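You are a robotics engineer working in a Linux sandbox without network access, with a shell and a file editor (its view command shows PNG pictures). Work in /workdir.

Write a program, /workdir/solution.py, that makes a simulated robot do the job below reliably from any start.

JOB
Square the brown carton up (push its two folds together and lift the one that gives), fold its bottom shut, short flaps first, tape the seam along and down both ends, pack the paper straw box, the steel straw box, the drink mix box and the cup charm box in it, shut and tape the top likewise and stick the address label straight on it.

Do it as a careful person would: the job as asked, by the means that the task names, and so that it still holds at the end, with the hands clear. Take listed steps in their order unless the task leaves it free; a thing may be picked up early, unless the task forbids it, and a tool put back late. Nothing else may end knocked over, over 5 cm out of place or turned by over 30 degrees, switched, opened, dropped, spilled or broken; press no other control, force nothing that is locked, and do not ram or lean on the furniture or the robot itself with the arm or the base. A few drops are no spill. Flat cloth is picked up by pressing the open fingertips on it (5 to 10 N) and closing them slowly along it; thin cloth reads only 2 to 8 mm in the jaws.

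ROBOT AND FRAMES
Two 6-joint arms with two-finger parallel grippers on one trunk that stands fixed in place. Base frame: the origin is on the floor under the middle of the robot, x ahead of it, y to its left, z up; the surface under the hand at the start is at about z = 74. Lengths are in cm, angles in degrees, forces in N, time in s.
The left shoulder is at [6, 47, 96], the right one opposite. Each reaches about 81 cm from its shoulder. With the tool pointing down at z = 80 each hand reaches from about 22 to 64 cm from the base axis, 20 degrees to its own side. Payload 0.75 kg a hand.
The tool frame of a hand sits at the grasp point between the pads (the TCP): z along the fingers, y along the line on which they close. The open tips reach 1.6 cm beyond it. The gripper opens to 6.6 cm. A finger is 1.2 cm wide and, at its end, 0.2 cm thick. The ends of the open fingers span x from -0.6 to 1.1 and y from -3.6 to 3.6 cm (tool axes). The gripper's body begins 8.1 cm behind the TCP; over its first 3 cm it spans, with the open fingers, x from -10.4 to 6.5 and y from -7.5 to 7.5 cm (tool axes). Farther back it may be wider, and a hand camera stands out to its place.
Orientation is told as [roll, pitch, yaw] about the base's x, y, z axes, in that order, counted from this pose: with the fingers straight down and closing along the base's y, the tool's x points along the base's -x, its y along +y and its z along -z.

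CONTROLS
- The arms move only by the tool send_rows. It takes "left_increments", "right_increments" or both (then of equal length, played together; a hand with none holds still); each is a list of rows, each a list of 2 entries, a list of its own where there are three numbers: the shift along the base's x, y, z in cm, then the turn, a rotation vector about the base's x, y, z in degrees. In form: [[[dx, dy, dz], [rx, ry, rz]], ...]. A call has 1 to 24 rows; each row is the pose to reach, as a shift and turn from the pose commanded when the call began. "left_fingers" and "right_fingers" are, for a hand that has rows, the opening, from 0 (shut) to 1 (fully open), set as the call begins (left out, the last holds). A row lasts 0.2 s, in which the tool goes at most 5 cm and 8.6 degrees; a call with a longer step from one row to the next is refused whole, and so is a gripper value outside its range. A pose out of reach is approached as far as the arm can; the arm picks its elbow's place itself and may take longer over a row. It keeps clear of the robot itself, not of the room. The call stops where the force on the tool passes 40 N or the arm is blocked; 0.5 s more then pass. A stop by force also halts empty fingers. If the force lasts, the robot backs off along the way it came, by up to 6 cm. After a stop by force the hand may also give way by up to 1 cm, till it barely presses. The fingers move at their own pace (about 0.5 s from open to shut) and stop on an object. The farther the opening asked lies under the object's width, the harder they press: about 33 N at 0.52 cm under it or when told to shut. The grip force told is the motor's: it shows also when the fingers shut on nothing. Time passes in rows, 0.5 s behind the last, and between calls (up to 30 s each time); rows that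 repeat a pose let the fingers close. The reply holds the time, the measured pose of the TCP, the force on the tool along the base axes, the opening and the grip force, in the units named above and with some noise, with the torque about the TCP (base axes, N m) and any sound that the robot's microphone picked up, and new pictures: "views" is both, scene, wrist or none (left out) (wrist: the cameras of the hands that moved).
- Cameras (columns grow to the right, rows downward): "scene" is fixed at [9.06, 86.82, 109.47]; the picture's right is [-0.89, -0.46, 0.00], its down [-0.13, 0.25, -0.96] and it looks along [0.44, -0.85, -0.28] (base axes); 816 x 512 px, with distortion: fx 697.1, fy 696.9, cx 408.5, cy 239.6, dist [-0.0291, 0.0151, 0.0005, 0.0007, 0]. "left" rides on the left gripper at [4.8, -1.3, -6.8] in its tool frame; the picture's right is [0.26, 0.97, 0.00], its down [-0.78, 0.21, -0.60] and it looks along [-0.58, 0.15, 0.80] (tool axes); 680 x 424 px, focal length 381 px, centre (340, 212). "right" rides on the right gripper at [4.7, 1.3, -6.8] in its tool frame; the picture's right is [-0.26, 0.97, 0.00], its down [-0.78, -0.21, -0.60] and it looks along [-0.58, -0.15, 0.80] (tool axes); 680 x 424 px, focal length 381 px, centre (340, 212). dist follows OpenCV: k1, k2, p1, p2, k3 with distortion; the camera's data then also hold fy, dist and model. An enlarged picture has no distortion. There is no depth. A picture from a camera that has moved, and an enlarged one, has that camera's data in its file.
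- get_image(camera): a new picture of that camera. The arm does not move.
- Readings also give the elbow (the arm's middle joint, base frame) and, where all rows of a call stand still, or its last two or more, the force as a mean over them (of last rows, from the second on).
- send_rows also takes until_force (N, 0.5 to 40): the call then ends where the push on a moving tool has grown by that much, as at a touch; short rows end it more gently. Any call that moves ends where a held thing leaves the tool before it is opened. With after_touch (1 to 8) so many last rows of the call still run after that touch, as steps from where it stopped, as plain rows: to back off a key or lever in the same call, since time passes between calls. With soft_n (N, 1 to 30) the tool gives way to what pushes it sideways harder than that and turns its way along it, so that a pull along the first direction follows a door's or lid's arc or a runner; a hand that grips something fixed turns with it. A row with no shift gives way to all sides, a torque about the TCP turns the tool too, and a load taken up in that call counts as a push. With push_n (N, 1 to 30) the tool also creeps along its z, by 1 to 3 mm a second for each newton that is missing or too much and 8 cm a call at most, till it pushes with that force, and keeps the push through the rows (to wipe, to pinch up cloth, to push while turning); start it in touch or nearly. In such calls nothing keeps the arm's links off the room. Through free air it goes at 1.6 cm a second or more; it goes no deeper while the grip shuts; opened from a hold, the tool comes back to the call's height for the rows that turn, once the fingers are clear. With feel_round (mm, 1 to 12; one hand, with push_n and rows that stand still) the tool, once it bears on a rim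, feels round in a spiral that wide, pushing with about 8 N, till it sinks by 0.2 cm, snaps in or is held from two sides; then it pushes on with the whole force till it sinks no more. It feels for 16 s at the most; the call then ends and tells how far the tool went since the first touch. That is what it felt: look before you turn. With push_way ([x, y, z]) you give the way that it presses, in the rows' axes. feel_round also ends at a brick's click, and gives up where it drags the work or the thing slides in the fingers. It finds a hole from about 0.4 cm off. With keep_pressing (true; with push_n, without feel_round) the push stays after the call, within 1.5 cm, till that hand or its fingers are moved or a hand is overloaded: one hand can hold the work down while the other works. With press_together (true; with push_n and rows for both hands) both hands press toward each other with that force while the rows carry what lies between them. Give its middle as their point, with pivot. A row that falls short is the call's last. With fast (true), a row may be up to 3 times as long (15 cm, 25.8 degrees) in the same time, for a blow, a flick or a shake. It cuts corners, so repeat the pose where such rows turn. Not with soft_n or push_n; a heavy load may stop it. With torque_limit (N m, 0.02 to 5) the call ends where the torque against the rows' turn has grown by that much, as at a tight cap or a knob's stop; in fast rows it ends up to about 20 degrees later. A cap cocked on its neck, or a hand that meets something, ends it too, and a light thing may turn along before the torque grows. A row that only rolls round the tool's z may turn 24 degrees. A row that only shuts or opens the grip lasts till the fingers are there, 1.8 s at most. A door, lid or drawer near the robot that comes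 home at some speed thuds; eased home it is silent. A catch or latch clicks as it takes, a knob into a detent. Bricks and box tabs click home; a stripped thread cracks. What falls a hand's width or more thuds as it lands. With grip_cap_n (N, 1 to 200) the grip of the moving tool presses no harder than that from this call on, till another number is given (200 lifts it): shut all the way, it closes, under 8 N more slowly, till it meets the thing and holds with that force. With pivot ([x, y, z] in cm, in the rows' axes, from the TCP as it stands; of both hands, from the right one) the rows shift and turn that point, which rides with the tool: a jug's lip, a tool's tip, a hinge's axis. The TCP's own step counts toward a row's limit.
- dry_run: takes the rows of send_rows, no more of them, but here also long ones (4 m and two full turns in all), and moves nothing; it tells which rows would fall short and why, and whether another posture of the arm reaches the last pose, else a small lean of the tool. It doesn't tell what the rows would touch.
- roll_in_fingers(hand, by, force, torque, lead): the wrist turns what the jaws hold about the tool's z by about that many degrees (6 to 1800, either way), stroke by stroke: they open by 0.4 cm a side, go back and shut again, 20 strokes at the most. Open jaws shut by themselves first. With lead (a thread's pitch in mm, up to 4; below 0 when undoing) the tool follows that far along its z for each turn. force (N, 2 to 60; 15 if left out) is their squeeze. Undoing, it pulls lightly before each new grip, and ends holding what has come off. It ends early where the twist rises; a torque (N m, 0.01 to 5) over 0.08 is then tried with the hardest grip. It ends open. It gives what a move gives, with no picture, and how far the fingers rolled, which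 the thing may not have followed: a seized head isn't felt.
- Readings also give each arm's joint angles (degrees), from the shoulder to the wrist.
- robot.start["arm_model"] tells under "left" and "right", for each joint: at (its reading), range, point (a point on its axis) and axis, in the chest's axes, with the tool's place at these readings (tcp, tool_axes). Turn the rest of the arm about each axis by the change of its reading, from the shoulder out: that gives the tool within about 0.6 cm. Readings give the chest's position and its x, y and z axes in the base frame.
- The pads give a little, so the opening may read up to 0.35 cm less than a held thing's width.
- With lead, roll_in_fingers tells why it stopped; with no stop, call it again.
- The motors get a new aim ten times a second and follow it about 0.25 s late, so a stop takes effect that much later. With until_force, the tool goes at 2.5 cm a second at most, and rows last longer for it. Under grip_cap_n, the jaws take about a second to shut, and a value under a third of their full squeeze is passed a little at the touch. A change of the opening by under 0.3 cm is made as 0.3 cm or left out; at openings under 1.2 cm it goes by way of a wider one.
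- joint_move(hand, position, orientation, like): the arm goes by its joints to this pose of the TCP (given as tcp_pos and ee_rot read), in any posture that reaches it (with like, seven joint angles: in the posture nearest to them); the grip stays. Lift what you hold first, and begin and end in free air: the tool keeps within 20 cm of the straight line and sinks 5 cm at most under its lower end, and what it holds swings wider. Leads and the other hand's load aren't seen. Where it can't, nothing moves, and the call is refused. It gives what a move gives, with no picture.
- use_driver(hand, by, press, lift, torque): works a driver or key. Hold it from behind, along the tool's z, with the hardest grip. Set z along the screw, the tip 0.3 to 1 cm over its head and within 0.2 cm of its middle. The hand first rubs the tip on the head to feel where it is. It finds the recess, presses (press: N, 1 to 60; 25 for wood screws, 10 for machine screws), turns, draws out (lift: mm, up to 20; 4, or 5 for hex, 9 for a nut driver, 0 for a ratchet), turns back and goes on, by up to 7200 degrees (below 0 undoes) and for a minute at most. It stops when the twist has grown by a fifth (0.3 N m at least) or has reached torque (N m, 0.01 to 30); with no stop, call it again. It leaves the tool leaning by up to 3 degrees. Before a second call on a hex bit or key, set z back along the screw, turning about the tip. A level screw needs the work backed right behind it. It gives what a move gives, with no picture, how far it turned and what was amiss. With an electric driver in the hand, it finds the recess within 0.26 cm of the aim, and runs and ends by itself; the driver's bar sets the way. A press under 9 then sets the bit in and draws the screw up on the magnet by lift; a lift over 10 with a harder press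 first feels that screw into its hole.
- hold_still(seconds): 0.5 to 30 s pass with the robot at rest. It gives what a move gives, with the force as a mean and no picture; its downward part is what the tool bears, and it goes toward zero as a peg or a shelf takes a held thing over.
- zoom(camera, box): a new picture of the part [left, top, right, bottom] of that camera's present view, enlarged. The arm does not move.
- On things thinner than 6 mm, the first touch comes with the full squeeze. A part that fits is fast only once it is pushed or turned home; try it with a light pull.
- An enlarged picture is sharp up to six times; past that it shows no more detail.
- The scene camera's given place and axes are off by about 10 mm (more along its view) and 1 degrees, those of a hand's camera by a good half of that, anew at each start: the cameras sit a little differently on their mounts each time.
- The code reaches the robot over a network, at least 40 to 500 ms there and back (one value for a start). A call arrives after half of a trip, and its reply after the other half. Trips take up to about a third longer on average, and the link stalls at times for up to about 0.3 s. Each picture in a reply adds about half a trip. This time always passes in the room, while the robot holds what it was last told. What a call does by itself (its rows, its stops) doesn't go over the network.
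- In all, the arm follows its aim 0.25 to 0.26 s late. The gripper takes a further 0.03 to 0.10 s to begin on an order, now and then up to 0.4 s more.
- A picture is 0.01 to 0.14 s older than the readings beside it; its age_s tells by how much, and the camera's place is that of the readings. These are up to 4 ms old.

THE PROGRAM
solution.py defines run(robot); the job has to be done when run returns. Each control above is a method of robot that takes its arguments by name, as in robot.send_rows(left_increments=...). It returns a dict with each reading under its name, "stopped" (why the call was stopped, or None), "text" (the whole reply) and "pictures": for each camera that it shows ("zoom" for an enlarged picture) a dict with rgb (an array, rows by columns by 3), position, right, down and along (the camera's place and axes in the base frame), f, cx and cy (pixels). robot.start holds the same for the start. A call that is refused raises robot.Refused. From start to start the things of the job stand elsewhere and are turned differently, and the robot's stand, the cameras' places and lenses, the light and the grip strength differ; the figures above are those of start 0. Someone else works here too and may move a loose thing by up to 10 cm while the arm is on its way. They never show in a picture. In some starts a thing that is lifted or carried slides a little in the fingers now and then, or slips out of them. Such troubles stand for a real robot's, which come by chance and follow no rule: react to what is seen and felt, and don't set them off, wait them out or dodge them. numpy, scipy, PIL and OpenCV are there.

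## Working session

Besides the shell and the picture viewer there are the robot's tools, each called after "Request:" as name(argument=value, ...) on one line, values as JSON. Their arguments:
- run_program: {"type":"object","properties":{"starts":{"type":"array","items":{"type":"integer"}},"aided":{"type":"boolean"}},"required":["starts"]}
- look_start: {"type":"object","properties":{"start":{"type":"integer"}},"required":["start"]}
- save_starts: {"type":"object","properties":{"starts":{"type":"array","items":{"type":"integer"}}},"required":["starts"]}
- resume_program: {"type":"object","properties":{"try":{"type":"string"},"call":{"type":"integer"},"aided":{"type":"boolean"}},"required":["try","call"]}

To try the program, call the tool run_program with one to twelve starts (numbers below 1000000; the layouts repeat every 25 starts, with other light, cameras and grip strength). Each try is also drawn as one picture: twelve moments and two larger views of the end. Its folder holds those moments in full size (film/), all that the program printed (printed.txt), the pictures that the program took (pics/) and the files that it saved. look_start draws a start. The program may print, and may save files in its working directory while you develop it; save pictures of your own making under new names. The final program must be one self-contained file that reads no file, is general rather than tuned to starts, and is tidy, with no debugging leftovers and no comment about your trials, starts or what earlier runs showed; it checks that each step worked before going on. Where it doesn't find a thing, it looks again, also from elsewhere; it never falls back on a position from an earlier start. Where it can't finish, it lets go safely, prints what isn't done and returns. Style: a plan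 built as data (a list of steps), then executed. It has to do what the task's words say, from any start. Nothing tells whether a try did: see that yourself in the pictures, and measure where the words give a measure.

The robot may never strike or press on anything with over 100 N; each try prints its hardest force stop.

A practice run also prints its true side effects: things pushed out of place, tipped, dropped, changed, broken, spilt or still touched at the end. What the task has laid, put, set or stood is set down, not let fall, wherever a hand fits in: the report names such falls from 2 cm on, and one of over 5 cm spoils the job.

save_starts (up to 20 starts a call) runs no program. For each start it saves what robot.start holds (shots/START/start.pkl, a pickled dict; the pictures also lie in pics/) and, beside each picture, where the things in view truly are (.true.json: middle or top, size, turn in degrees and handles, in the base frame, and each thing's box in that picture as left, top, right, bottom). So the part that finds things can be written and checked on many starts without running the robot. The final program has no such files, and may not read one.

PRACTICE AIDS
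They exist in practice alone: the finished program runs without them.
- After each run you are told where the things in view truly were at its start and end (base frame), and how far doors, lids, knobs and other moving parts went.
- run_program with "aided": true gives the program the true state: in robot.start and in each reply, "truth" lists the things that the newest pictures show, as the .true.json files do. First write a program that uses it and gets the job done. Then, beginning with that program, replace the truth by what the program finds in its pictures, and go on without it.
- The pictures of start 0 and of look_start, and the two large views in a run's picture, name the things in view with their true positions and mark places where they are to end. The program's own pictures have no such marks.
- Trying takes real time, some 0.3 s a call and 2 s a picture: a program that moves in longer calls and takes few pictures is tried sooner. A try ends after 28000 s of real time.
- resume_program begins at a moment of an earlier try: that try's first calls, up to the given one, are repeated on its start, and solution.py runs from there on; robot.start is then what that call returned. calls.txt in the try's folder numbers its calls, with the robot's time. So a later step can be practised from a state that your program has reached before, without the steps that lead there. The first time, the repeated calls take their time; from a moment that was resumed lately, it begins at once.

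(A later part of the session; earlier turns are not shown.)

Request:
run_program(starts=[2000,2001,2003,2005,2006,2008,2009,2010,2013,2016,2019,2024])

```text
start 2000: the program ran to its end; ended at 1673 s after 752 calls; force stops 0; side effects: none; picture: runs/117_start2000/film.png
truly, at the start (base frame, cm): brown carton middle [49.2, 4.8, 74.2], turned -95.0 degrees; paper straw box middle [52.5, 44.5, 76.0], turned -4.0 degrees; brown carton inside top [45.0, 5.1, 81.3], turned -95.0 degrees; steel straw box middle [52.0, 37.3, 75.6], turned -4.0 degrees; drink mix box middle [56.7, 29.6, 76.2], turned -4.0 degrees; cup charm box middle [46.3, 30.3, 75.9], turned -4.0 degrees; address label middle [59.3, -26.8, 81.5], turned -80.0 degrees; brown carton back bottom flap middle [39.7, -8.4, 75.1], turned to 0.0 degrees (shut 90.0, open 0.0); brown carton back wall middle [48.0, -9.1, 75.1], turned to 178.0 degrees (shut 90.0, open 0.0); brown carton front bottom flap middle [40.8, 5.5, 74.2], turned to 0.0 degrees (shut 90.0, open 0.0); brown carton left bottom flap middle [41.5, 9.0, 74.8], turned to 0.0 degrees (shut 90.0, open 0.0); white goods tray middle [52.0, 37.2, 74.6], turned -94.0 degrees; brown carton back top flap middle [56.4, -9.9, 75.1], turned to 0.0 degrees (shut 90.0, open 0.0); brown carton left wall middle [49.5, 8.3, 74.8], turned to 2.0 degrees (shut 90.0, open 0.0); brown carton front top flap middle [57.5, 4.1, 74.2], turned to 0.0 degrees (shut 90.0, open 0.0); brown carton left top flap middle [57.5, 7.6, 74.8], turned to 0.0 degrees (shut 90.0, open 0.0)
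truly, at the end (base frame, cm): brown carton middle [46.6, -4.9, 79.0], turned -90.0 degrees; address label middle [36.5, -4.8, 84.0], turned 0.0 degrees; red tape gun middle [51.6, -44.2, 76.9], turned -2.0 degrees; white goods tray middle [52.0, 37.2, 74.6], turned -94.0 degrees; brown carton right top flap middle [39.4, -12.1, 83.4], turned to 90.0 degrees (shut 90.0, open 0.0); brown carton right wall middle [39.4, -15.7, 79.0], turned to 89.8 degrees (shut 90.0, open 0.0)
truly, parts that move: brown carton back bottom flap turns from 90 (shut) to 0 (open) degrees: 0 at the start, -1.3 to 90.3 on the way, 90 at the end; brown carton back wall turns from 90 (shut) to 0 (open) degrees: 178 at the start, 45 to 178 on the way, 90.3 at the end; brown carton front bottom flap turns from 90 (shut) to 0 (open) degrees: 0 at the start, 0 to 90.3 on the way, 90 at the end; brown carton left bottom flap turns from 90 (shut) to 0 (open) degrees: 0 at the start, 0 to 133.5 on the way, 89.7 at the end; brown carton back top flap turns from 90 (shut) to 0 (open) degrees: 0 at the start, -105.7 to 90.3 on the way, 90.3 at the end; brown carton left wall turns from 90 (shut) to 0 (open) degrees: 2 at the start, 2 to 135 on the way, 89.8 at the end; brown carton front top flap turns from 90 (shut) to 0 (open) degrees: 0 at the start, -98.4 to 90.3 on the way, 90.2 at the end; brown carton left top flap turns from 90 (shut) to 0 (open) degrees: 0 at the start, 0 to 133.7 on the way, 90 at the end
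find the things
square the carton up
stand it bottom up
fold the bottom shut
tape the bottom
have the gun back in its place after the bottom
turn it over
spread its top flaps
pack the paper straw box
pack the steel straw box
pack the drink mix box
pack the cup charm box
fold the top shut
tape the top
have the gun back in its place after the top
stick the label on
press the label down
The job is done.

start 2001: the program ran to its end; ended at 1801 s after 783 calls; force stops 0; side effects: none; picture: runs/117_start2001/film.png
truly, at the start (base frame, cm): brown carton middle [49.0, 4.2, 74.2], turned -103.0 degrees; paper straw box middle [51.7, 44.8, 76.0], turned 5.0 degrees; brown carton inside top [44.9, 5.2, 81.3], turned -103.0 degrees; steel straw box middle [52.3, 37.6, 75.6], turned 5.0 degrees; drink mix box middle [58.1, 30.6, 76.2], turned 5.0 degrees; cup charm box middle [47.7, 29.8, 75.9], turned 5.0 degrees; address label middle [59.4, -27.0, 81.5], turned -90.0 degrees; brown carton back bottom flap middle [37.8, -7.6, 75.1], turned to 0.0 degrees (shut 90.0, open 0.0); brown carton right bottom flap middle [37.4, -11.1, 74.4], turned to -0.0 degrees (shut 90.0, open 0.0); white goods tray middle [52.3, 37.5, 74.6], turned -85.0 degrees; brown carton left bottom flap middle [42.0, 9.4, 74.8], turned to 0.0 degrees (shut 90.0, open 0.0); brown carton back wall middle [46.0, -9.4, 75.1], turned to 178.0 degrees (shut 90.0, open 0.0); brown carton front bottom flap middle [40.8, 6.1, 74.2], turned to 0.0 degrees (shut 90.0, open 0.0); brown carton left wall middle [49.8, 7.7, 74.8], turned to 2.0 degrees (shut 90.0, open 0.0); brown carton back top flap middle [54.1, -11.3, 75.1], turned to 0.0 degrees (shut 90.0, open 0.0); brown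 carton front top flap middle [57.2, 2.4, 74.2], turned to 0.0 degrees (shut 90.0, open 0.0)
truly, at the end (base frame, cm): brown carton middle [46.8, -4.7, 79.0], turned -90.0 degrees; address label middle [36.6, -4.4, 84.0], turned 0.0 degrees; red tape gun middle [50.2, -42.7, 76.9], turned -3.0 degrees; white goods tray middle [52.3, 37.5, 74.6], turned -85.0 degrees; brown carton right top flap middle [39.6, -11.8, 83.4], turned to 89.9 degrees (shut 90.0, open 0.0); brown carton right wall middle [39.6, -15.4, 79.0], turned to 89.9 degrees (shut 90.0, open 0.0)
truly, parts that move: brown carton back bottom flap turns from 90 (shut) to 0 (open) degrees: 0 at the start, -1.3 to 90.3 on the way, 90 at the end; brown carton right bottom flap turns from 90 (shut) to 0 (open) degrees: -0 at the start, -0.1 to 133.2 on the way, 89.7 at the end; brown carton left bottom flap turns from 90 (shut) to 0 (open) degrees: 0 at the start, 0 to 132.3 on the way, 89.7 at the end; brown carton back wall turns from 90 (shut) to 0 (open) degrees: 178 at the start, 45 to 178 on the way, 90.1 at the end; brown carton front bottom flap turns from 90 (shut) to 0 (open) degrees: 0 at the start, -0.4 to 90.3 on the way, 90 at the end; brown carton left wall turns from 90 (shut) to 0 (open) degrees: 2 at the start, 2 to 92.8 on the way, 89.9 at the end; brown carton back top flap turns from 90 (shut) to 0 (open) degrees: 0 at the start, -104.7 to 90.3 on the way, 90.3 at the end; brown carton front top flap turns from 90 (shut) to 0 (open) degrees: 0 at the start, -97.6 to 90.3 on the way, 90.1 at the end
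find the things
square the carton up
stand it bottom up
fold the bottom shut
tape the bottom
have the gun back in its place after the bottom
turn it over
spread its top flaps
pack the paper straw box
pack the steel straw box
  the steel straw box is not between the fingers
  the steel straw box is not seen in the carton
pack the drink mix box
pack the cup charm box
fold the top shut
tape the top
have the gun back in its place after the top
stick the label on
press the label down
The job is done.

start 2003: the program ran to its end; ended at 1735 s after 734 calls; force stops 0; side effects: none; picture: runs/117_start2003/film.png
truly, at the start (base frame, cm): brown carton middle [50.5, -6.6, 74.2], turned -79.0 degrees; paper straw box middle [49.5, 36.3, 76.0], turned -6.0 degrees; brown carton inside top [46.4, -7.4, 81.3], turned -79.0 degrees; steel straw box middle [48.8, 29.1, 75.6], turned -6.0 degrees; drink mix box middle [53.1, 21.2, 76.2], turned -6.0 degrees; cup charm box middle [42.8, 22.3, 75.9], turned -6.0 degrees; address label middle [59.2, -37.1, 81.5], turned -80.0 degrees; brown carton left bottom flap middle [42.0, -4.7, 74.8], turned to 0.0 degrees (shut 90.0, open 0.0); brown carton front bottom flap middle [42.3, -8.2, 74.2], turned to 0.0 degrees (shut 90.0, open 0.0); white goods tray middle [48.7, 29.0, 74.6], turned -96.0 degrees; brown carton back bottom flap middle [45.1, -21.9, 75.1], turned to 0.0 degrees (shut 90.0, open 0.0); brown carton left wall middle [49.8, -3.1, 74.8], turned to 2.0 degrees (shut 90.0, open 0.0); brown carton back wall middle [53.3, -20.3, 75.1], turned to 178.0 degrees (shut 90.0, open 0.0); brown carton left top flap middle [57.6, -1.5, 74.8], turned to 0.0 degrees (shut 90.0, open 0.0); brown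 carton front top flap middle [58.7, -4.9, 74.2], turned to 0.0 degrees (shut 90.0, open 0.0); brown carton back top flap middle [61.5, -18.6, 75.1], turned to 0.0 degrees (shut 90.0, open 0.0)
truly, at the end (base frame, cm): brown carton middle [47.0, -12.0, 79.0], turned -90.0 degrees; address label middle [36.8, -12.1, 84.0], turned 1.0 degrees; brown carton right top flap middle [39.9, -19.1, 83.4], turned to 89.9 degrees (shut 90.0, open 0.0); brown carton right wall middle [39.9, -22.7, 79.0], turned to 89.8 degrees (shut 90.0, open 0.0); red tape gun middle [51.1, -52.5, 76.9], turned 0.0 degrees; brown carton back top flap middle [36.2, -12.0, 83.8], turned to 90.3 degrees (shut 90.0, open 0.0); white goods tray middle [48.7, 29.0, 74.6], turned -96.0 degrees; brown carton front top flap middle [43.4, -12.0, 83.8], turned to 89.8 degrees (shut 90.0, open 0.0); brown carton back wall middle [32.6, -12.0, 79.0], turned to 90.2 degrees (shut 90.0, open 0.0)
truly, parts that move: brown carton left bottom flap turns from 90 (shut) to 0 (open) degrees: 0 at the start, 0 to 133.4 on the way, 89.7 at the end; brown carton front bottom flap turns from 90 (shut) to 0 (open) degrees: 0 at the start, -0.3 to 90.4 on the way, 90 at the end; brown carton back bottom flap turns from 90 (shut) to 0 (open) degrees: 0 at the start, -1.3 to 90 on the way, 90 at the end; brown carton left wall turns from 90 (shut) to 0 (open) degrees: 2 at the start, 2 to 135 on the way, 89.8 at the end; brown carton back wall turns from 90 (shut) to 0 (open) degrees: 178 at the start, 45 to 178 on the way, 90.2 at the end; brown carton left top flap turns from 90 (shut) to 0 (open) degrees: 0 at the start, -0.3 to 133.5 on the way, 89.9 at the end; brown carton front top flap turns from 90 (shut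) to 0 (open) degrees: 0 at the start, -98.6 to 90.3 on the way, 89.8 at the end; brown carton back top flap turns from 90 (shut) to 0 (open) degrees: 0 at the start, -110.1 to 90.3 on the way, 90.3 at the end
find the things
square the carton up
stand it bottom up
fold the bottom shut
tape the bottom
have the gun back in its place after the bottom
turn it over
spread its top flaps
pack the paper straw box
pack the steel straw box
pack the drink mix box
pack the cup charm box
fold the top shut
tape the top
have the gun back in its place after the top
stick the label on
press the label down
The job is done.

start 2005: the program ran to its end; ended at 1091 s after 545 calls; force stops 0; side effects: none; picture: runs/117_start2005/film.png
truly, at the start (base frame, cm): brown carton middle [46.0, 8.9, 74.2], turned -86.0 degrees; paper straw box middle [42.1, 50.8, 76.0], turned 7.0 degrees; brown carton inside top [41.8, 8.6, 81.3], turned -86.0 degrees; steel straw box middle [42.9, 43.6, 75.6], turned 7.0 degrees; drink mix box middle [48.9, 36.9, 76.2], turned 7.0 degrees; cup charm box middle [38.6, 35.7, 75.9], turned 7.0 degrees; address label middle [54.1, -22.1, 81.5], turned -83.0 degrees; white goods tray middle [42.9, 43.5, 74.6], turned -83.0 degrees; brown carton left bottom flap middle [37.7, 11.8, 74.8], turned to 0.0 degrees (shut 90.0, open 0.0); brown carton left wall middle [45.7, 12.4, 74.8], turned to 2.0 degrees (shut 90.0, open 0.0); brown carton front bottom flap middle [37.6, 8.2, 74.2], turned to 0.0 degrees (shut 90.0, open 0.0); brown carton back bottom flap middle [38.7, -5.7, 75.1], turned to 0.0 degrees (shut 90.0, open 0.0); brown carton right bottom flap middle [39.3, -9.2, 74.4], turned to -0.0 degrees (shut 90.0, open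 0.0); brown carton left top flap middle [53.7, 13.0, 74.8], turned to 0.0 degrees (shut 90.0, open 0.0); brown carton back wall middle [47.0, -5.1, 75.1], turned to 178.0 degrees (shut 90.0, open 0.0); brown carton front top flap middle [54.3, 9.5, 74.2], turned to 0.0 degrees (shut 90.0, open 0.0)
truly, at the end (base frame, cm): brown carton middle [46.9, 0.6, 79.0], turned -89.0 degrees; paper straw box middle [42.1, 50.8, 76.0], turned 7.0 degrees; steel straw box middle [42.9, 43.6, 75.6], turned 7.0 degrees; drink mix box middle [48.9, 36.9, 76.2], turned 7.0 degrees; cup charm box middle [38.6, 35.7, 75.9], turned 7.0 degrees; address label middle [54.1, -22.1, 81.5], turned -83.0 degrees; red tape gun middle [45.4, -38.5, 76.9], turned -1.0 degrees; white goods tray middle [42.9, 43.5, 74.6], turned -83.0 degrees; brown carton right top flap middle [40.0, -10.3, 87.0], turned to 0.0 degrees (shut 90.0, open 0.0); brown carton left top flap middle [39.5, 11.0, 87.0], turned to 1.4 degrees (shut 90.0, open 0.0)
truly, parts that move: brown carton left bottom flap turns from 90 (shut) to 0 (open) degrees: 0 at the start, 0 to 132.6 on the way, 89.9 at the end; brown carton left wall turns from 90 (shut) to 0 (open) degrees: 2 at the start, 2 to 92.9 on the way, 89.5 at the end; brown carton front bottom flap turns from 90 (shut) to 0 (open) degrees: 0 at the start, 0 to 90.3 on the way, 90.2 at the end; brown carton back bottom flap turns from 90 (shut) to 0 (open) degrees: 0 at the start, -1.3 to 90.3 on the way, 90.2 at the end; brown carton right bottom flap turns from 90 (shut) to 0 (open) degrees: -0 at the start, -0.1 to 133.1 on the way, 89.9 at the end; brown carton left top flap turns from 90 (shut) to 0 (open) degrees: 0 at the start, 0 to 4.5 on the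 way, 1.4 at the end; brown carton back wall turns from 90 (shut) to 0 (open) degrees: 178 at the start, 45 to 178 on the way, 90.5 at the end; brown carton front top flap turns from 90 (shut) to 0 (open) degrees: 0 at the start, -98 to 0.9 on the way, -54.8 at the end
find the things
square the carton up
stand it bottom up
fold the bottom shut
tape the bottom
  a move was stopped: stopped in row 11 (right hand): the held thing left the tool; the commanded pose is now the measured one
have the gun back in its place after the bottom
turn it over
spread its top flaps
pack the paper straw box
  the paper straw box is not between the fingers
  the paper straw box is not seen in the carton
  the paper straw box is not between the fingers
  the paper straw box is not seen in the carton
  the paper straw box is not between the fingers
  the paper straw box is not seen in the carton
  the paper straw box is not between the fingers
  the paper straw box is not seen in the carton
  the paper straw box is not between the fingers
Not done: pack the paper straw box; pack the steel straw box; pack the drink mix box; pack the cup charm box; fold the top shut; tape the top; have the gun back in its place after the top; stick the label on; press the label down.

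start 2006: the program ran to its end; ended at 1604 s after 738 calls; force stops 0; side effects: none; picture: runs/117_start2006/film.png
truly, at the start (base frame, cm): brown carton middle [46.4, 9.2, 74.2], turned -80.0 degrees; paper straw box middle [45.8, 50.0, 76.0], turned -7.0 degrees; brown carton inside top [42.3, 8.4, 81.3], turned -80.0 degrees; steel straw box middle [44.9, 42.8, 75.6], turned -7.0 degrees; drink mix box middle [49.2, 34.8, 76.2], turned -7.0 degrees; cup charm box middle [38.9, 36.1, 75.9], turned -7.0 degrees; address label middle [54.4, -22.0, 81.5], turned -90.0 degrees; white goods tray middle [44.9, 42.7, 74.6], turned -97.0 degrees; brown carton back bottom flap middle [40.6, -6.1, 75.1], turned to 0.0 degrees (shut 90.0, open 0.0); brown carton front bottom flap middle [38.2, 7.7, 74.2], turned to 0.0 degrees (shut 90.0, open 0.0); brown carton right bottom flap middle [41.6, -9.5, 74.4], turned to -0.0 degrees (shut 90.0, open 0.0); brown carton left bottom flap middle [37.9, 11.2, 74.8], turned to 0.0 degrees (shut 90.0, open 0.0); brown carton back wall middle [48.9, -4.6, 75.1], turned to 178.0 degrees (shut 90.0, open 0.0); brown carton right wall middle [49.5, -8.1, 74.4], turned to 2.0 degrees (shut 90.0, open 0.0); brown carton left wall middle [45.8, 12.6, 74.8], turned to 2.0 degrees (shut 90.0, open 0.0); brown carton left top flap middle [53.7, 14.0, 74.8], turned to 0.0 degrees (shut 90.0, open 0.0)
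truly, at the end (base frame, cm): brown carton middle [46.4, -0.4, 79.0], turned -90.0 degrees; address label middle [36.3, -0.3, 84.0], turned 1.0 degrees; red tape gun middle [44.9, -38.8, 76.9], turned 5.0 degrees; white goods tray middle [44.9, 42.7, 74.6], turned -97.0 degrees
truly, parts that move: brown carton back bottom flap turns from 90 (shut) to 0 (open) degrees: 0 at the start, -1.3 to 90.3 on the way, 90 at the end; brown carton front bottom flap turns from 90 (shut) to 0 (open) degrees: 0 at the start, 0 to 90.3 on the way, 90 at the end; brown carton right bottom flap turns from 90 (shut) to 0 (open) degrees: -0 at the start, -0.1 to 132.9 on the way, 89.7 at the end; brown carton left bottom flap turns from 90 (shut) to 0 (open) degrees: 0 at the start, 0 to 133.4 on the way, 89.7 at the end; brown carton back wall turns from 90 (shut) to 0 (open) degrees: 178 at the start, 45 to 178 on the way, 90.2 at the end; brown carton right wall turns from 90 (shut) to 0 (open) degrees: 2 at the start, 2 to 135 on the way, 89.8 at the end; brown carton left wall turns from 90 (shut) to 0 (open) degrees: 2 at the start, 2 to 93.3 on the way, 89.8 at the end; brown carton left top flap turns from 90 (shut) to 0 (open) degrees: 0 at the start, 0 to 133.6 on the way, 90 at the end
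find the things
square the carton up
stand it bottom up
fold the bottom shut
tape the bottom
have the gun back in its place after the bottom
turn it over
spread its top flaps
pack the paper straw box
pack the steel straw box
pack the drink mix box
pack the cup charm box
fold the top shut
tape the top
have the gun back in its place after the top
stick the label on
press the label down
The job is done.

start 2008: the program ran to its end; ended at 1695 s after 741 calls; force stops 0; side effects: none; picture: runs/117_start2008/film.png
truly, at the start (base frame, cm): brown carton middle [47.1, -1.6, 74.2], turned -86.0 degrees; paper straw box middle [49.0, 39.4, 76.0], turned -8.0 degrees; brown carton inside top [42.9, -1.9, 81.3], turned -86.0 degrees; steel straw box middle [48.0, 32.3, 75.6], turned -8.0 degrees; drink mix box middle [52.2, 24.2, 76.2], turned -8.0 degrees; cup charm box middle [41.9, 25.7, 75.9], turned -8.0 degrees; address label middle [60.1, -32.1, 81.5], turned -89.0 degrees; brown carton front bottom flap middle [38.7, -2.3, 74.2], turned to 0.0 degrees (shut 90.0, open 0.0); brown carton back bottom flap middle [39.8, -16.2, 75.1], turned to 0.0 degrees (shut 90.0, open 0.0); brown carton left bottom flap middle [38.8, 1.3, 74.8], turned to 0.0 degrees (shut 90.0, open 0.0); brown carton back wall middle [48.1, -15.6, 75.1], turned to 178.0 degrees (shut 90.0, open 0.0); brown carton left wall middle [46.8, 1.9, 74.8], turned to 2.0 degrees (shut 90.0, open 0.0); white goods tray middle [48.0, 32.2, 74.6], turned -98.0 degrees; brown carton front top flap middle [55.4, -1.0, 74.2], turned to 0.0 degrees (shut 90.0, open 0.0); brown carton back top flap middle [56.5, -14.9, 75.1], turned to 0.0 degrees (shut 90.0, open 0.0); brown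 carton left top flap middle [54.8, 2.5, 74.8], turned to 0.0 degrees (shut 90.0, open 0.0)
truly, at the end (base frame, cm): brown carton middle [47.2, -10.4, 79.0], turned -90.0 degrees; address label middle [37.0, -10.3, 84.0], turned 0.0 degrees; red tape gun middle [48.7, -48.3, 76.9], turned 0.0 degrees; brown carton right top flap middle [40.0, -17.5, 83.4], turned to 90.0 degrees (shut 90.0, open 0.0); brown carton right wall middle [40.0, -21.1, 79.0], turned to 89.9 degrees (shut 90.0, open 0.0); white goods tray middle [48.0, 32.2, 74.6], turned -98.0 degrees; brown carton back top flap middle [36.4, -10.5, 83.8], turned to 90.3 degrees (shut 90.0, open 0.0)
truly, parts that move: brown carton front bottom flap turns from 90 (shut) to 0 (open) degrees: 0 at the start, -0.1 to 90.3 on the way, 90 at the end; brown carton back bottom flap turns from 90 (shut) to 0 (open) degrees: 0 at the start, -1.3 to 90.3 on the way, 90 at the end; brown carton left bottom flap turns from 90 (shut) to 0 (open) degrees: 0 at the start, 0 to 133.4 on the way, 89.7 at the end; brown carton back wall turns from 90 (shut) to 0 (open) degrees: 178 at the start, 45 to 178 on the way, 90.1 at the end; brown carton left wall turns from 90 (shut) to 0 (open) degrees: 2 at the start, 2 to 135 on the way, 89.9 at the end; brown carton front top flap turns from 90 (shut) to 0 (open) degrees: 0 at the start, -99.5 to 90.3 on the way, 90.1 at the end; brown carton back top flap turns from 90 (shut) to 0 (open) degrees: 0 at the start, -102.2 to 90.3 on the way, 90.3 at the end; brown carton left top flap turns from 90 (shut) to 0 (open) degrees: 0 at the start, 0 to 132.7 on the way, 90 at the end
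find the things
square the carton up
stand it bottom up
fold the bottom shut
tape the bottom
have the gun back in its place after the bottom
turn it over
spread its top flaps
pack the paper straw box
pack the steel straw box
pack the drink mix box
pack the cup charm box
fold the top shut
tape the top
have the gun back in its place after the top
stick the label on
press the label down
The job is done.

start 2009: the program ran to its end; ended at 1702 s after 815 calls; force stops 0; side effects: none; picture: runs/117_start2009/film.png
truly, at the start (base frame, cm): brown carton middle [42.4, -5.9, 74.2], turned -82.0 degrees; paper straw box middle [46.2, 36.5, 76.0], turned -7.0 degrees; brown carton inside top [38.3, -6.5, 81.3], turned -82.0 degrees; steel straw box middle [45.3, 29.3, 75.6], turned -7.0 degrees; drink mix box middle [49.5, 21.3, 76.2], turned -7.0 degrees; cup charm box middle [39.2, 22.6, 75.9], turned -7.0 degrees; address label middle [51.0, -36.4, 81.5], turned -93.0 degrees; white goods tray middle [45.2, 29.2, 74.6], turned -97.0 degrees; brown carton left bottom flap middle [34.0, -3.6, 74.8], turned to 0.0 degrees (shut 90.0, open 0.0); brown carton front bottom flap middle [34.1, -7.1, 74.2], turned to 0.0 degrees (shut 90.0, open 0.0); brown carton back bottom flap middle [36.1, -20.9, 75.1], turned to 0.0 degrees (shut 90.0, open 0.0); brown carton left wall middle [41.9, -2.4, 74.8], turned to 2.0 degrees (shut 90.0, open 0.0); brown carton right bottom flap middle [37.0, -24.4, 74.4], turned to -0.0 degrees (shut 90.0, open 0.0); brown carton back wall middle [44.4, -19.8, 75.1], turned to 178.0 degrees (shut 90.0, open 0.0); brown carton left top flap middle [49.8, -1.3, 74.8], turned to 0.0 degrees (shut 90.0, open 0.0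); brown carton front top flap middle [50.7, -4.7, 74.2], turned to 0.0 degrees (shut 90.0, open 0.0)
truly, at the end (base frame, cm): brown carton middle [44.2, -12.2, 79.0], turned -92.0 degrees; address label middle [33.9, -12.1, 84.0], turned -2.0 degrees; red tape gun middle [45.0, -54.3, 76.9], turned 16.0 degrees; brown carton right top flap middle [36.7, -19.2, 83.4], turned to 90.0 degrees (shut 90.0, open 0.0); brown carton right wall middle [36.6, -22.8, 79.0], turned to 88.7 degrees (shut 90.0, open 0.0); label feeder middle [53.7, -36.5, 77.7], turned -93.0 degrees; white goods tray middle [45.2, 29.2, 74.6], turned -97.0 degrees; brown carton back top flap middle [33.4, -12.2, 83.8], turned to 90.3 degrees (shut 90.0, open 0.0); brown carton front top flap middle [40.6, -12.1, 83.8], turned to 90.2 degrees (shut 90.0, open 0.0); brown carton back wall middle [29.8, -12.0, 79.0], turned to 91.3 degrees (shut 90.0, open 0.0)
truly, parts that move: brown carton left bottom flap turns from 90 (shut) to 0 (open) degrees: 0 at the start, 0 to 133.3 on the way, 89.7 at the end; brown carton front bottom flap turns from 90 (shut) to 0 (open) degrees: 0 at the start, -0.2 to 90.3 on the way, 90 at the end; brown carton back bottom flap turns from 90 (shut) to 0 (open) degrees: 0 at the start, -1.3 to 90.3 on the way, 90 at the end; brown carton left wall turns from 90 (shut) to 0 (open) degrees: 2 at the start, 2 to 90.8 on the way, 88.7 at the end; brown carton right bottom flap turns from 90 (shut) to 0 (open) degrees: -0 at the start, -0.1 to 133.4 on the way, 89.7 at the end; brown carton back wall turns from 90 (shut) to 0 (open) degrees: 178 at the start, 45 to 178 on the way, 91.3 at the end; brown carton left top flap turns from 90 (shut) to 0 (open) degrees: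 0 at the start, 0 to 133.6 on the way, 90 at the end; brown carton front top flap turns from 90 (shut) to 0 (open) degrees: 0 at the start, -101.7 to 90.3 on the way, 90.2 at the end
find the things
square the carton up
  the carton has not stayed open
stand it bottom up
fold the bottom shut
tape the bottom
have the gun back in its place after the bottom
turn it over
spread its top flaps
pack the paper straw box
pack the steel straw box
pack the drink mix box
pack the cup charm box
fold the top shut
tape the top
have the gun back in its place after the top
stick the label on
  the fingers catch the feeder's edge along with the label
press the label down
The job is done.

start 2010: the program ran to its end; ended at 1691 s after 742 calls; force stops 0; side effects: none; picture: runs/117_start2010/film.png
truly, at the start (base frame, cm): brown carton middle [45.6, -1.7, 74.2], turned -81.0 degrees; paper straw box middle [44.1, 39.5, 76.0], turned -10.0 degrees; brown carton inside top [41.5, -2.3, 81.3], turned -81.0 degrees; steel straw box middle [42.8, 32.4, 75.6], turned -10.0 degrees; drink mix box middle [46.6, 24.2, 76.2], turned -10.0 degrees; cup charm box middle [36.3, 26.1, 75.9], turned -10.0 degrees; address label middle [54.3, -32.5, 81.5], turned -88.0 degrees; brown carton left bottom flap middle [37.2, 0.6, 74.8], turned to 0.0 degrees (shut 90.0, open 0.0); brown carton front bottom flap middle [37.3, -2.9, 74.2], turned to 0.0 degrees (shut 90.0, open 0.0); brown carton back bottom flap middle [39.4, -16.8, 75.1], turned to 0.0 degrees (shut 90.0, open 0.0); brown carton left wall middle [45.1, 1.8, 74.8], turned to 2.0 degrees (shut 90.0, open 0.0); brown carton back wall middle [47.7, -15.5, 75.1], turned to 178.0 degrees (shut 90.0, open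 0.0); white goods tray middle [42.8, 32.3, 74.6], turned -100.0 degrees; brown carton left top flap middle [53.0, 3.0, 74.8], turned to 0.0 degrees (shut 90.0, open 0.0); brown carton front top flap middle [53.9, -0.4, 74.2], turned to 0.0 degrees (shut 90.0, open 0.0); brown carton back top flap middle [56.0, -14.2, 75.1], turned to 0.0 degrees (shut 90.0, open 0.0)
truly, at the end (base frame, cm): brown carton middle [46.3, -11.4, 79.0], turned -89.0 degrees; address label middle [36.2, -11.8, 84.0], turned 1.0 degrees; red tape gun middle [42.3, -47.5, 76.9], turned 0.0 degrees; brown carton right top flap middle [39.3, -18.7, 83.4], turned to 90.0 degrees (shut 90.0, open 0.0); white goods tray middle [42.8, 32.3, 74.6], turned -100.0 degrees; brown carton right wall middle [39.4, -22.2, 79.0], turned to 89.9 degrees (shut 90.0, open 0.0); brown carton back top flap middle [35.5, -11.6, 83.8], turned to 90.3 degrees (shut 90.0, open 0.0); label feeder middle [56.9, -32.4, 77.7], turned -88.0 degrees; brown carton front top flap middle [42.8, -11.5, 83.8], turned to 90.1 degrees (shut 90.0, open 0.0)
truly, parts that move: brown carton left bottom flap turns from 90 (shut) to 0 (open) degrees: 0 at the start, 0 to 133.6 on the way, 89.7 at the end; brown carton front bottom flap turns from 90 (shut) to 0 (open) degrees: 0 at the start, -0.6 to 90.3 on the way, 90 at the end; brown carton back bottom flap turns from 90 (shut) to 0 (open) degrees: 0 at the start, -1.3 to 90.3 on the way, 90 at the end; brown carton left wall turns from 90 (shut) to 0 (open) degrees: 2 at the start, 2 to 135 on the way, 89.9 at the end; brown carton back wall turns from 90 (shut) to 0 (open) degrees: 178 at the start, 45 to 178 on the way, 90.1 at the end; brown carton left top flap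 turns from 90 (shut) to 0 (open) degrees: 0 at the start, 0 to 133.7 on the way, 90 at the end; brown carton front top flap turns from 90 (shut) to 0 (open) degrees: 0 at the start, -96 to 90.3 on the way, 90.1 at the end; brown carton back top flap turns from 90 (shut) to 0 (open) degrees: 0 at the start, -109.4 to 90.3 on the way, 90.3 at the end
find the things
square the carton up
stand it bottom up
fold the bottom shut
tape the bottom
have the gun back in its place after the bottom
turn it over
spread its top flaps
pack the paper straw box
pack the steel straw box
pack the drink mix box
pack the cup charm box
fold the top shut
tape the top
have the gun back in its place after the top
stick the label on
press the label down
The job is done.

start 2013: the program ran to its end; ended at 1836 s after 894 calls; force stops 0; side effects: none; picture: runs/117_start2013/film.png
truly, at the start (base frame, cm): brown carton middle [46.0, -6.5, 74.2], turned -75.0 degrees; paper straw box middle [42.8, 36.5, 76.0], turned -4.0 degrees; brown carton inside top [41.9, -7.6, 81.3], turned -75.0 degrees; steel straw box middle [42.4, 29.3, 75.6], turned -4.0 degrees; drink mix box middle [47.1, 21.6, 76.2], turned -4.0 degrees; cup charm box middle [36.7, 22.2, 75.9], turned -4.0 degrees; address label middle [52.9, -37.4, 81.5], turned -88.0 degrees; brown carton left bottom flap middle [37.3, -5.2, 74.8], turned to 0.0 degrees (shut 90.0, open 0.0); brown carton front bottom flap middle [37.9, -8.7, 74.2], turned to 0.0 degrees (shut 90.0, open 0.0); white goods tray middle [42.4, 29.2, 74.6], turned -94.0 degrees; brown carton left wall middle [45.0, -3.1, 74.8], turned to 2.0 degrees (shut 90.0, open 0.0); brown carton back bottom flap middle [41.5, -22.2,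 75.1], turned to 0.0 degrees (shut 90.0, open 0.0); brown carton left top flap middle [52.8, -1.1, 74.8], turned to 0.0 degrees (shut 90.0, open 0.0); brown carton back wall middle [49.6, -20.0, 75.1], turned to 178.0 degrees (shut 90.0, open 0.0); brown carton front top flap middle [54.1, -4.3, 74.2], turned to 0.0 degrees (shut 90.0, open 0.0); brown carton back top flap middle [57.7, -17.9, 75.1], turned to 0.0 degrees (shut 90.0, open 0.0)
truly, at the end (base frame, cm): brown carton middle [45.0, -11.9, 79.0], turned -88.0 degrees; address label middle [34.7, -12.0, 84.0], turned 2.0 degrees; red tape gun middle [44.5, -51.8, 76.9], turned -4.0 degrees; brown carton right top flap middle [38.0, -19.2, 83.4], turned to 89.9 degrees (shut 90.0, open 0.0); brown carton right wall middle [38.1, -22.8, 79.0], turned to 90.1 degrees (shut 90.0, open 0.0); label feeder middle [55.6, -37.3, 77.7], turned -88.0 degrees; white goods tray middle [42.6, 29.7, 74.6], turned -94.0 degrees; brown carton back top flap middle [34.2, -12.2, 83.8], turned to 90.3 degrees (shut 90.0, open 0.0); brown carton front top flap middle [41.4, -12.0, 83.8], turned to 90.1 degrees (shut 90.0, open 0.0); brown carton back wall middle [30.6, -12.3, 79.0], turned to 89.9 degrees (shut 90.0, open 0.0)
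truly, parts that move: brown carton left bottom flap turns from 90 (shut) to 0 (open) degrees: 0 at the start, 0 to 132.5 on the way, 89.7 at the end; brown carton front bottom flap turns from 90 (shut) to 0 (open) degrees: 0 at the start, -1.1 to 90.3 on the way, 90 at the end; brown carton left wall turns from 90 (shut) to 0 (open) degrees: 2 at the start, 2 to 135 on the way, 90.1 at the end; brown carton back bottom flap turns from 90 (shut) to 0 (open) degrees: 0 at the start, -1.5 to 90.3 on the way, 90 at the end; brown carton left top flap turns from 90 (shut) to 0 (open) degrees: 0 at the start, 0 to 131.1 on the way, 89.9 at the end; brown carton back wall turns from 90 (shut) to 0 (open) degrees: 178 at the start, 45 to 178 on the way, 89.9 at the end; brown carton front top flap turns from 90 (shut) to 0 (open) degrees: 0 at the start, -100.6 to 90.3 on the way, 90.1 at the end; brown carton back top flap turns from 90 (shut) to 0 (open) degrees: 0 at the start, -105.5 to 90.3 on the way, 90.3 at the end
find the things
square the carton up
  the flat carton does not slide into place
stand it bottom up
fold the bottom shut
tape the bottom
  a move was stopped: stopped in row 17 (right hand): the held thing left the tool; the commanded pose is now the measured one
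have the gun back in its place after the bottom
turn it over
spread its top flaps
pack the paper straw box
pack the steel straw box
  the steel straw box is not between the fingers
  the steel straw box is not seen in the carton
pack the drink mix box
pack the cup charm box
fold the top shut
tape the top
have the gun back in its place after the top
stick the label on
  the fingers catch the feeder's edge along with the label
press the label down
The job is done.

start 2016: the program ran to its end; ended at 1548 s after 748 calls; force stops 0; side effects: none; picture: runs/117_start2016/film.png
truly, at the start (base frame, cm): brown carton middle [44.0, 4.0, 74.2], turned -90.0 degrees; paper straw box middle [47.5, 45.4, 76.0], turned -5.0 degrees; brown carton inside top [39.8, 4.0, 81.3], turned -90.0 degrees; steel straw box middle [46.8, 38.2, 75.6], turned -5.0 degrees; drink mix box middle [51.3, 30.4, 76.2], turned -5.0 degrees; cup charm box middle [41.0, 31.3, 75.9], turned -5.0 degrees; address label middle [52.2, -26.4, 81.5], turned -86.0 degrees; brown carton back bottom flap middle [35.7, -10.0, 75.1], turned to 0.0 degrees (shut 90.0, open 0.0); brown carton back wall middle [44.0, -9.9, 75.1], turned to 178.0 degrees (shut 90.0, open 0.0); brown carton front bottom flap middle [35.6, 4.0, 74.2], turned to 0.0 degrees (shut 90.0, open 0.0); brown carton left bottom flap middle [36.0, 7.5, 74.8], turned to 0.0 degrees (shut 90.0, open 0.0); brown carton left wall middle [44.0, 7.6, 74.8], turned to 2.0 degrees (shut 90.0, open 0.0); brown carton back top flap middle [52.4, -9.9, 75.1], turned to 0.0 degrees (shut 90.0, open 0.0); brown carton front top flap middle [52.4, 4.1, 74.2], turned to 0.0 degrees (shut 90.0, open 0.0); brown carton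 left top flap middle [52.0, 7.6, 74.8], turned to 0.0 degrees (shut 90.0, open 0.0); white goods tray middle [46.8, 38.1, 74.6], turned -95.0 degrees
truly, at the end (base frame, cm): brown carton middle [46.3, -4.5, 79.0], turned -91.0 degrees; address label middle [36.1, -4.2, 84.0], turned 0.0 degrees; red tape gun middle [42.4, -43.2, 76.9], turned -5.0 degrees; white goods tray middle [46.8, 38.1, 74.6], turned -95.0 degrees; brown carton right top flap middle [39.0, -11.5, 83.4], turned to 89.9 degrees (shut 90.0, open 0.0); brown carton right wall middle [38.9, -15.1, 79.0], turned to 89.5 degrees (shut 90.0, open 0.0); label feeder middle [54.8, -26.4, 77.7], turned -84.0 degrees
truly, parts that move: brown carton back bottom flap turns from 90 (shut) to 0 (open) degrees: 0 at the start, -1.2 to 90.3 on the way, 90 at the end; brown carton back wall turns from 90 (shut) to 0 (open) degrees: 178 at the start, 45 to 178 on the way, 90.5 at the end; brown carton front bottom flap turns from 90 (shut) to 0 (open) degrees: 0 at the start, -0.5 to 90.3 on the way, 90 at the end; brown carton left bottom flap turns from 90 (shut) to 0 (open) degrees: 0 at the start, 0 to 133.3 on the way, 89.7 at the end; brown carton left wall turns from 90 (shut) to 0 (open) degrees: 2 at the start, 2 to 135 on the way, 89.5 at the end; brown carton back top flap turns from 90 (shut) to 0 (open) degrees: 0 at the start, -106.1 to 90.3 on the way, 90.3 at the end; brown carton front top flap turns from 90 (shut) to 0 (open) degrees: 0 at the start, -94.3 to 90.3 on the way, 90.1 at the end; brown carton left top flap turns from 90 (shut) to 0 (open) degrees: 0 at the start, 0 to 130.3 on the way, 89.9 at the end
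find the things
square the carton up
stand it bottom up
fold the bottom shut
tape the bottom
have the gun back in its place after the bottom
turn it over
spread its top flaps
pack the paper straw box
pack the steel straw box
pack the drink mix box
pack the cup charm box
fold the top shut
tape the top
have the gun back in its place after the top
stick the label on
press the label down
The job is done.

start 2019: the program ran to its end; ended at 1673 s after 832 calls; force stops 0; side effects: none; picture: runs/117_start2019/film.png
truly, at the start (base frame, cm): brown carton middle [42.6, -6.1, 74.2], turned -105.0 degrees; paper straw box middle [43.9, 34.3, 76.0], turned 8.0 degrees; brown carton inside top [38.5, -5.1, 81.3], turned -105.0 degrees; steel straw box middle [45.0, 27.2, 75.6], turned 8.0 degrees; drink mix box middle [51.2, 20.6, 76.2], turned 8.0 degrees; cup charm box middle [40.9, 19.1, 75.9], turned 8.0 degrees; address label middle [51.7, -36.7, 81.5], turned -87.0 degrees; brown carton front bottom flap middle [34.5, -4.0, 74.2], turned to 0.0 degrees (shut 90.0, open 0.0); brown carton back bottom flap middle [30.8, -17.5, 75.1], turned to 0.0 degrees (shut 90.0, open 0.0); brown carton left bottom flap middle [35.8, -0.7, 74.8], turned to 0.0 degrees (shut 90.0, open 0.0); brown carton back wall middle [38.9, -19.7, 75.1], turned to 178.0 degrees (shut 90.0, open 0.0); brown carton left wall middle [43.5, -2.8, 74.8], turned to 2.0 degrees (shut 90.0, open 0.0); brown carton right bottom flap middle [30.3, -21.0, 74.4], turned to -0.0 degrees (shut 90.0, open 0.0); brown carton front top flap middle [50.7, -8.3, 74.2], turned to 0.0 degrees (shut 90.0, open 0.0); brown carton back top flap middle [47.0, -21.8, 75.1], turned to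 0.0 degrees (shut 90.0, open 0.0); brown carton left top flap middle [51.2, -4.8, 74.8], turned to 0.0 degrees (shut 90.0, open 0.0)
truly, at the end (base frame, cm): brown carton middle [44.3, -12.7, 79.0], turned -89.0 degrees; address label middle [34.0, -13.0, 84.0], turned 1.0 degrees; red tape gun middle [44.8, -53.5, 76.9], turned -7.0 degrees; brown carton right top flap middle [37.3, -20.0, 83.4], turned to 89.9 degrees (shut 90.0, open 0.0); brown carton right wall middle [37.3, -23.6, 79.0], turned to 90.0 degrees (shut 90.0, open 0.0); label feeder middle [54.3, -36.6, 77.7], turned -88.0 degrees; brown carton back top flap middle [33.5, -12.9, 83.8], turned to 90.3 degrees (shut 90.0, open 0.0); white goods tray middle [45.0, 27.1, 74.6], turned -82.0 degrees; brown carton front top flap middle [40.7, -12.8, 83.8], turned to 90.0 degrees (shut 90.0, open 0.0); brown carton back wall middle [29.9, -13.0, 79.0], turned to 90.0 degrees (shut 90.0, open 0.0)
truly, parts that move: brown carton front bottom flap turns from 90 (shut) to 0 (open) degrees: 0 at the start, -0.2 to 90.3 on the way, 90 at the end; brown carton back bottom flap turns from 90 (shut) to 0 (open) degrees: 0 at the start, -1.2 to 90.3 on the way, 90 at the end; brown carton left bottom flap turns from 90 (shut) to 0 (open) degrees: 0 at the start, 0 to 133.4 on the way, 89.7 at the end; brown carton back wall turns from 90 (shut) to 0 (open) degrees: 178 at the start, 45 to 178 on the way, 90 at the end; brown carton left wall turns from 90 (shut) to 0 (open) degrees: 2 at the start, 2 to 92.1 on the way, 90 at the end; brown carton right bottom flap turns from 90 (shut) to 0 (open) degrees: -0 at the start, -0.1 to 132.8 on the way, 89.7 at the end; brown carton front top flap turns from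 90 (shut) to 0 (open) degrees: 0 at the start, -105.8 to 90.3 on the way, 90 at the end; brown carton back top flap turns from 90 (shut) to 0 (open) degrees: 0 at the start, -102.8 to 90.3 on the way, 90.3 at the end
find the things
square the carton up
stand it bottom up
fold the bottom shut
tape the bottom
have the gun back in its place after the bottom
turn it over
spread its top flaps
pack the paper straw box
pack the steel straw box
pack the drink mix box
pack the cup charm box
fold the top shut
tape the top
  a move was stopped: stopped in row 6 (right hand): the held thing left the tool; the commanded pose is now the measured one
  the tape does not cover the seam and both ends
have the gun back in its place after the top
stick the label on
  the fingers catch the feeder's edge along with the label
press the label down
The job is done.

start 2024: the program ran to its end; ended at 1637 s after 766 calls; force stops 0; side effects: none; picture: runs/117_start2024/film.png
truly, at the start (base frame, cm): brown carton middle [46.5, -1.0, 74.2], turned -87.0 degrees; paper straw box middle [40.2, 40.7, 76.0], turned 16.0 degrees; brown carton inside top [42.3, -1.2, 81.3], turned -87.0 degrees; steel straw box middle [42.1, 33.7, 75.6], turned 16.0 degrees; drink mix box middle [49.1, 28.0, 76.2], turned 16.0 degrees; cup charm box middle [39.1, 25.2, 75.9], turned 16.0 degrees; address label middle [52.0, -32.2, 81.5], turned -93.0 degrees; white goods tray middle [42.1, 33.6, 74.6], turned -74.0 degrees; brown carton left bottom flap middle [38.4, 2.2, 74.8], turned to 0.0 degrees (shut 90.0, open 0.0); brown carton back bottom flap middle [38.8, -15.3, 75.1], turned to 0.0 degrees (shut 90.0, open 0.0); brown carton left wall middle [46.4, 2.5, 74.8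], turned to 2.0 degrees (shut 90.0, open 0.0); brown carton front bottom flap middle [38.2, -1.4, 74.2], turned to 0.0 degrees (shut 90.0, open 0.0); brown carton left top flap middle [54.4, 2.9, 74.8], turned to 0.0 degrees (shut 90.0, open 0.0); brown carton back wall middle [47.2, -14.9, 75.1], turned to 178.0 degrees (shut 90.0, open 0.0); brown carton front top flap middle [54.9, -0.6, 74.2], turned to 0.0 degrees (shut 90.0, open 0.0); brown carton back top flap middle [55.6, -14.6, 75.1], turned to 0.0 degrees (shut 90.0, open 0.0)
truly, at the end (base frame, cm): brown carton middle [43.9, -9.9, 79.0], turned -90.0 degrees; address label middle [33.5, -10.0, 84.0], turned 0.0 degrees; red tape gun middle [46.5, -46.8, 76.9], turned 4.0 degrees; brown carton right top flap middle [36.7, -17.1, 83.4], turned to 89.9 degrees (shut 90.0, open 0.0); white goods tray middle [42.1, 33.6, 74.6], turned -74.0 degrees; brown carton right wall middle [36.7, -20.6, 79.0], turned to 89.3 degrees (shut 90.0, open 0.0); label feeder middle [54.6, -32.4, 77.7], turned -93.0 degrees; brown carton back top flap middle [33.1, -10.0, 83.8], turned to 90.3 degrees (shut 90.0, open 0.0); brown carton front top flap middle [40.4, -9.9, 83.8], turned to 90.0 degrees (shut 90.0, open 0.0)
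truly, parts that move: brown carton left bottom flap turns from 90 (shut) to 0 (open) degrees: 0 at the start, 0 to 133 on the way, 89.7 at the end; brown carton back bottom flap turns from 90 (shut) to 0 (open) degrees: 0 at the start, -1.3 to 90.3 on the way, 90 at the end; brown carton left wall turns from 90 (shut) to 0 (open) degrees: 2 at the start, 2 to 135 on the way, 89.3 at the end; brown carton front bottom flap turns from 90 (shut) to 0 (open) degrees: 0 at the start, -0.8 to 90.3 on the way, 90 at the end; brown carton left top flap turns from 90 (shut) to 0 (open) degrees: 0 at the start, 0 to 133.6 on the way, 89.9 at the end; brown carton back wall turns from 90 (shut) to 0 (open) degrees: 178 at the start, 45 to 178 on the way, 90.7 at the end; brown carton front top flap turns from 90 (shut) to 0 (open) degrees: 0 at the start, -102.5 to 90.3 on the way, 90 at the end; brown carton back top flap turns from 90 (shut) to 0 (open) degrees: 0 at the start, -103 to 90.3 on the way, 90.3 at the end
find the things
square the carton up
stand it bottom up
fold the bottom shut
tape the bottom
have the gun back in its place after the bottom
turn it over
spread its top flaps
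pack the paper straw box
pack the steel straw box
pack the drink mix box
pack the cup charm box
fold the top shut
tape the top
have the gun back in its place after the top
stick the label on
press the label down
The job is done.
```

```bash
cd /workdir; cmp solution.py keep/final2.py && echo same; ls runs/117_start2005/pics | grep png | tail -45 | tr '\n' ' '; echo; tail -150 runs/117_start2005/calls.txt | awk '{printf "%s:%s:%s ", $1,$2,substr($4,1,4)}'; echo; for s in 2009 2013 2019; do echo; echo $s; tail -100 runs/117_start$s/calls.txt | head -52 | awk '{printf "%s:%s:%s ", $1,$2,substr($4,1,4)}'; done
```

```text
same
462_left.png 473_left.png 475_right.png 477_left.png 479_left.png 481_left.png 483_left.png 485_right.png 487_left.png 490_left.png 492_left.png 494_left.png 505_left.png 507_right.png 509_left.png 511_left.png 513_left.png 515_left.png 517_right.png 519_left.png 523_left.png 525_left.png 527_left.png 537_left.png 539_right.png 541_left.png 543_left.png 545_left.png 547_left.png 550_right.png 552_left.png 555_left.png 557_left.png 559_left.png 569_left.png 571_right.png 573_left.png 575_left.png 578_left.png 580_left.png 582_right.png 584_left.png 587_left.png 589_left.png 591_left.png 
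396:804.0:send 397:805.2:send 398:806.2:send 399:807.2:send 400:812.2:send 401:814.6:send 402:817.0:send 403:818.1:send 404:820.7:send 405:820.8:get_ 406:823.6:send 407:823.7:get_ 408:828.0:send 409:828.1:get_ 410:833.1:send 411:834.3:send 412:834.3:get_ 413:835.9:send 414:836.8:send 415:837.8:send 416:839.2:send 417:844.7:send 418:846.1:send 419:848.5:send 420:849.4:send 421:853.5:send 422:853.5:get_ 423:855.0:send 424:855.0:get_ 425:864.0:send 426:864.1:get_ 427:866.0:send 428:866.0:get_ 429:869.1:send 430:869.1:get_ 431:871.9:send 432:871.9:get_ 433:873.4:send 434:873.5:get_ 435:877.5:send 436:877.6:get_ 437:882.6:send 438:883.4:send 439:883.4:get_ 440:888.1:send 441:888.2:get_ 442:894.1:send 443:894.2:get_ 444:895.7:send 445:896.6:send 446:897.6:send 447:899.1:send 448:904.7:send 449:906.0:send 450:908.4:send 451:909.4:send 452:913.3:send 453:913.4:get_ 454:914.8:send 455:914.9:get_ 456:923.4:send 457:923.5:get_ 458:925.4:send 459:925.4:get_ 460:928.4:send 461:928.4:get_ 462:931.1:send 463:931.2:get_ 464:932.6:send 465:932.7:get_ 466:936.7:send 467:936.8:get_ 468:941.8:send 469:942.6:send 470:942.6:get_ 471:947.3:send 472:947.3:get_ 473:953.1:send 474:953.1:get_ 475:954.6:send 476:955.6:send 477:956.6:send 478:957.9:send 479:963.5:send 480:964.9:send 481:967.2:send 482:968.2:send 483:972.2:send 484:972.2:get_ 485:973.7:send 486:973.7:get_ 487:982.2:send 488:982.3:get_ 489:984.2:send 490:984.2:get_ 491:987.3:send 492:987.4:get_ 493:990.0:send 494:990.0:get_ 495:991.5:send 496:991.6:get_ 497:995.6:send 498:995.6:get_ 499:1000.7:send 500:1001.5:send 501:1001.5:get_ 502:1006.1:send 503:1006.2:get_ 504:1012.0:send 505:1012.0:get_ 506:1013.5:send 507:1014.7:send 508:1015.6:send 509:1017.0:send 510:1022.6:send 511:1024.0:send 512:1026.3:send 513:1027.3:send 514:1031.3:send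 515:1031.3:get_ 516:1032.8:send 517:1032.8:get_ 518:1041.2:send 519:1041.2:get_ 520:1043.1:send 521:1043.2:get_ 522:1046.3:send 523:1046.3:get_ 524:1049.0:send 525:1049.1:get_ 526:1050.6:send 527:1050.6:get_ 528:1054.7:send 529:1054.7:get_ 530:1059.8:send 531:1060.5:send 532:1060.6:get_ 533:1065.2:send 534:1065.3:get_ 535:1071.4:send 536:1071.4:get_ 537:1072.9:send 538:1073.9:send 539:1074.9:send 540:1076.2:send 541:1082.0:send 542:1083.2:send 543:1085.6:send 544:1086.5:send 545:1091.3:send 

2009
716:1459.6:send 717:1459.8:get_ 718:1461.7:send 719:1462.8:send 720:1463.8:send 721:1466.5:send 722:1468.6:send 723:1470.2:send 724:1471.5:send 725:1473.6:send 726:1475.3:send 727:1476.4:send 728:1478.9:send 729:1480.6:send 730:1481.7:send 731:1483.8:send 732:1485.4:send 733:1486.5:send 734:1488.0:send 735:1490.1:send 736:1495.0:send 737:1495.2:get_ 738:1496.4:send 739:1499.9:join 740:1501.6:send 741:1501.8:get_ 742:1512.5:send 743:1515.3:send 744:1515.5:get_ 745:1516.8:send 746:1520.2:join 747:1522.1:send 748:1522.3:get_ 749:1524.1:send 750:1525.2:send 751:1526.3:send 752:1528.9:send 753:1531.0:send 754:1532.7:send 755:1534.0:send 756:1536.0:send 757:1537.7:send 758:1538.9:send 759:1541.0:send 760:1542.5:send 761:1543.6:send 762:1545.7:send 763:1549.6:send 764:1554.7:send 765:1556.2:send 766:1560.7:send 767:1560.8:get_ 
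2013
795:1603.6:send 796:1603.7:get_ 797:1605.5:send 798:1606.5:send 799:1607.5:send 800:1610.1:send 801:1612.2:send 802:1613.8:send 803:1615.1:send 804:1617.1:send 805:1618.7:send 806:1619.8:send 807:1621.8:send 808:1623.5:send 809:1624.5:send 810:1626.7:send 811:1628.4:send 812:1629.4:send 813:1630.9:send 814:1633.0:send 815:1637.5:send 816:1637.6:get_ 817:1638.8:send 818:1642.0:join 819:1643.7:send 820:1643.8:get_ 821:1654.1:send 822:1657.2:send 823:1657.3:get_ 824:1658.6:send 825:1661.8:join 826:1663.6:send 827:1663.8:get_ 828:1665.5:send 829:1666.6:send 830:1667.6:send 831:1670.3:send 832:1672.3:send 833:1674.0:send 834:1675.2:send 835:1677.2:send 836:1678.9:send 837:1680.1:send 838:1682.2:send 839:1683.8:send 840:1684.8:send 841:1686.9:send 842:1690.7:send 843:1695.8:send 844:1697.0:send 845:1701.5:send 846:1701.6:get_ 
2019
733:1445.4:join 734:1447.2:send 735:1447.3:get_ 736:1449.0:send 737:1451.4:send 738:1453.4:send 739:1455.0:send 740:1456.2:send 741:1458.1:send 742:1459.7:send 743:1460.7:send 744:1462.5:send 745:1463.9:send 746:1464.9:send 747:1466.9:send 748:1468.5:send 749:1469.4:send 750:1470.8:send 751:1472.8:send 752:1477.2:send 753:1477.3:get_ 754:1478.3:send 755:1481.6:join 756:1483.2:send 757:1483.2:get_ 758:1493.5:send 759:1496.3:send 760:1496.4:get_ 761:1497.5:send 762:1500.7:join 763:1502.5:send 764:1502.5:get_ 765:1504.2:send 766:1505.2:send 767:1506.2:send 768:1508.8:send 769:1510.8:send 770:1512.3:send 771:1513.5:send 772:1515.5:send 773:1517.1:send 774:1518.1:send 775:1520.1:send 776:1521.7:send 777:1522.7:send 778:1524.7:send 779:1528.6:send 780:1533.7:send 781:1534.8:send 782:1539.2:send 783:1539.3:get_ 784:1542.2:send 
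```

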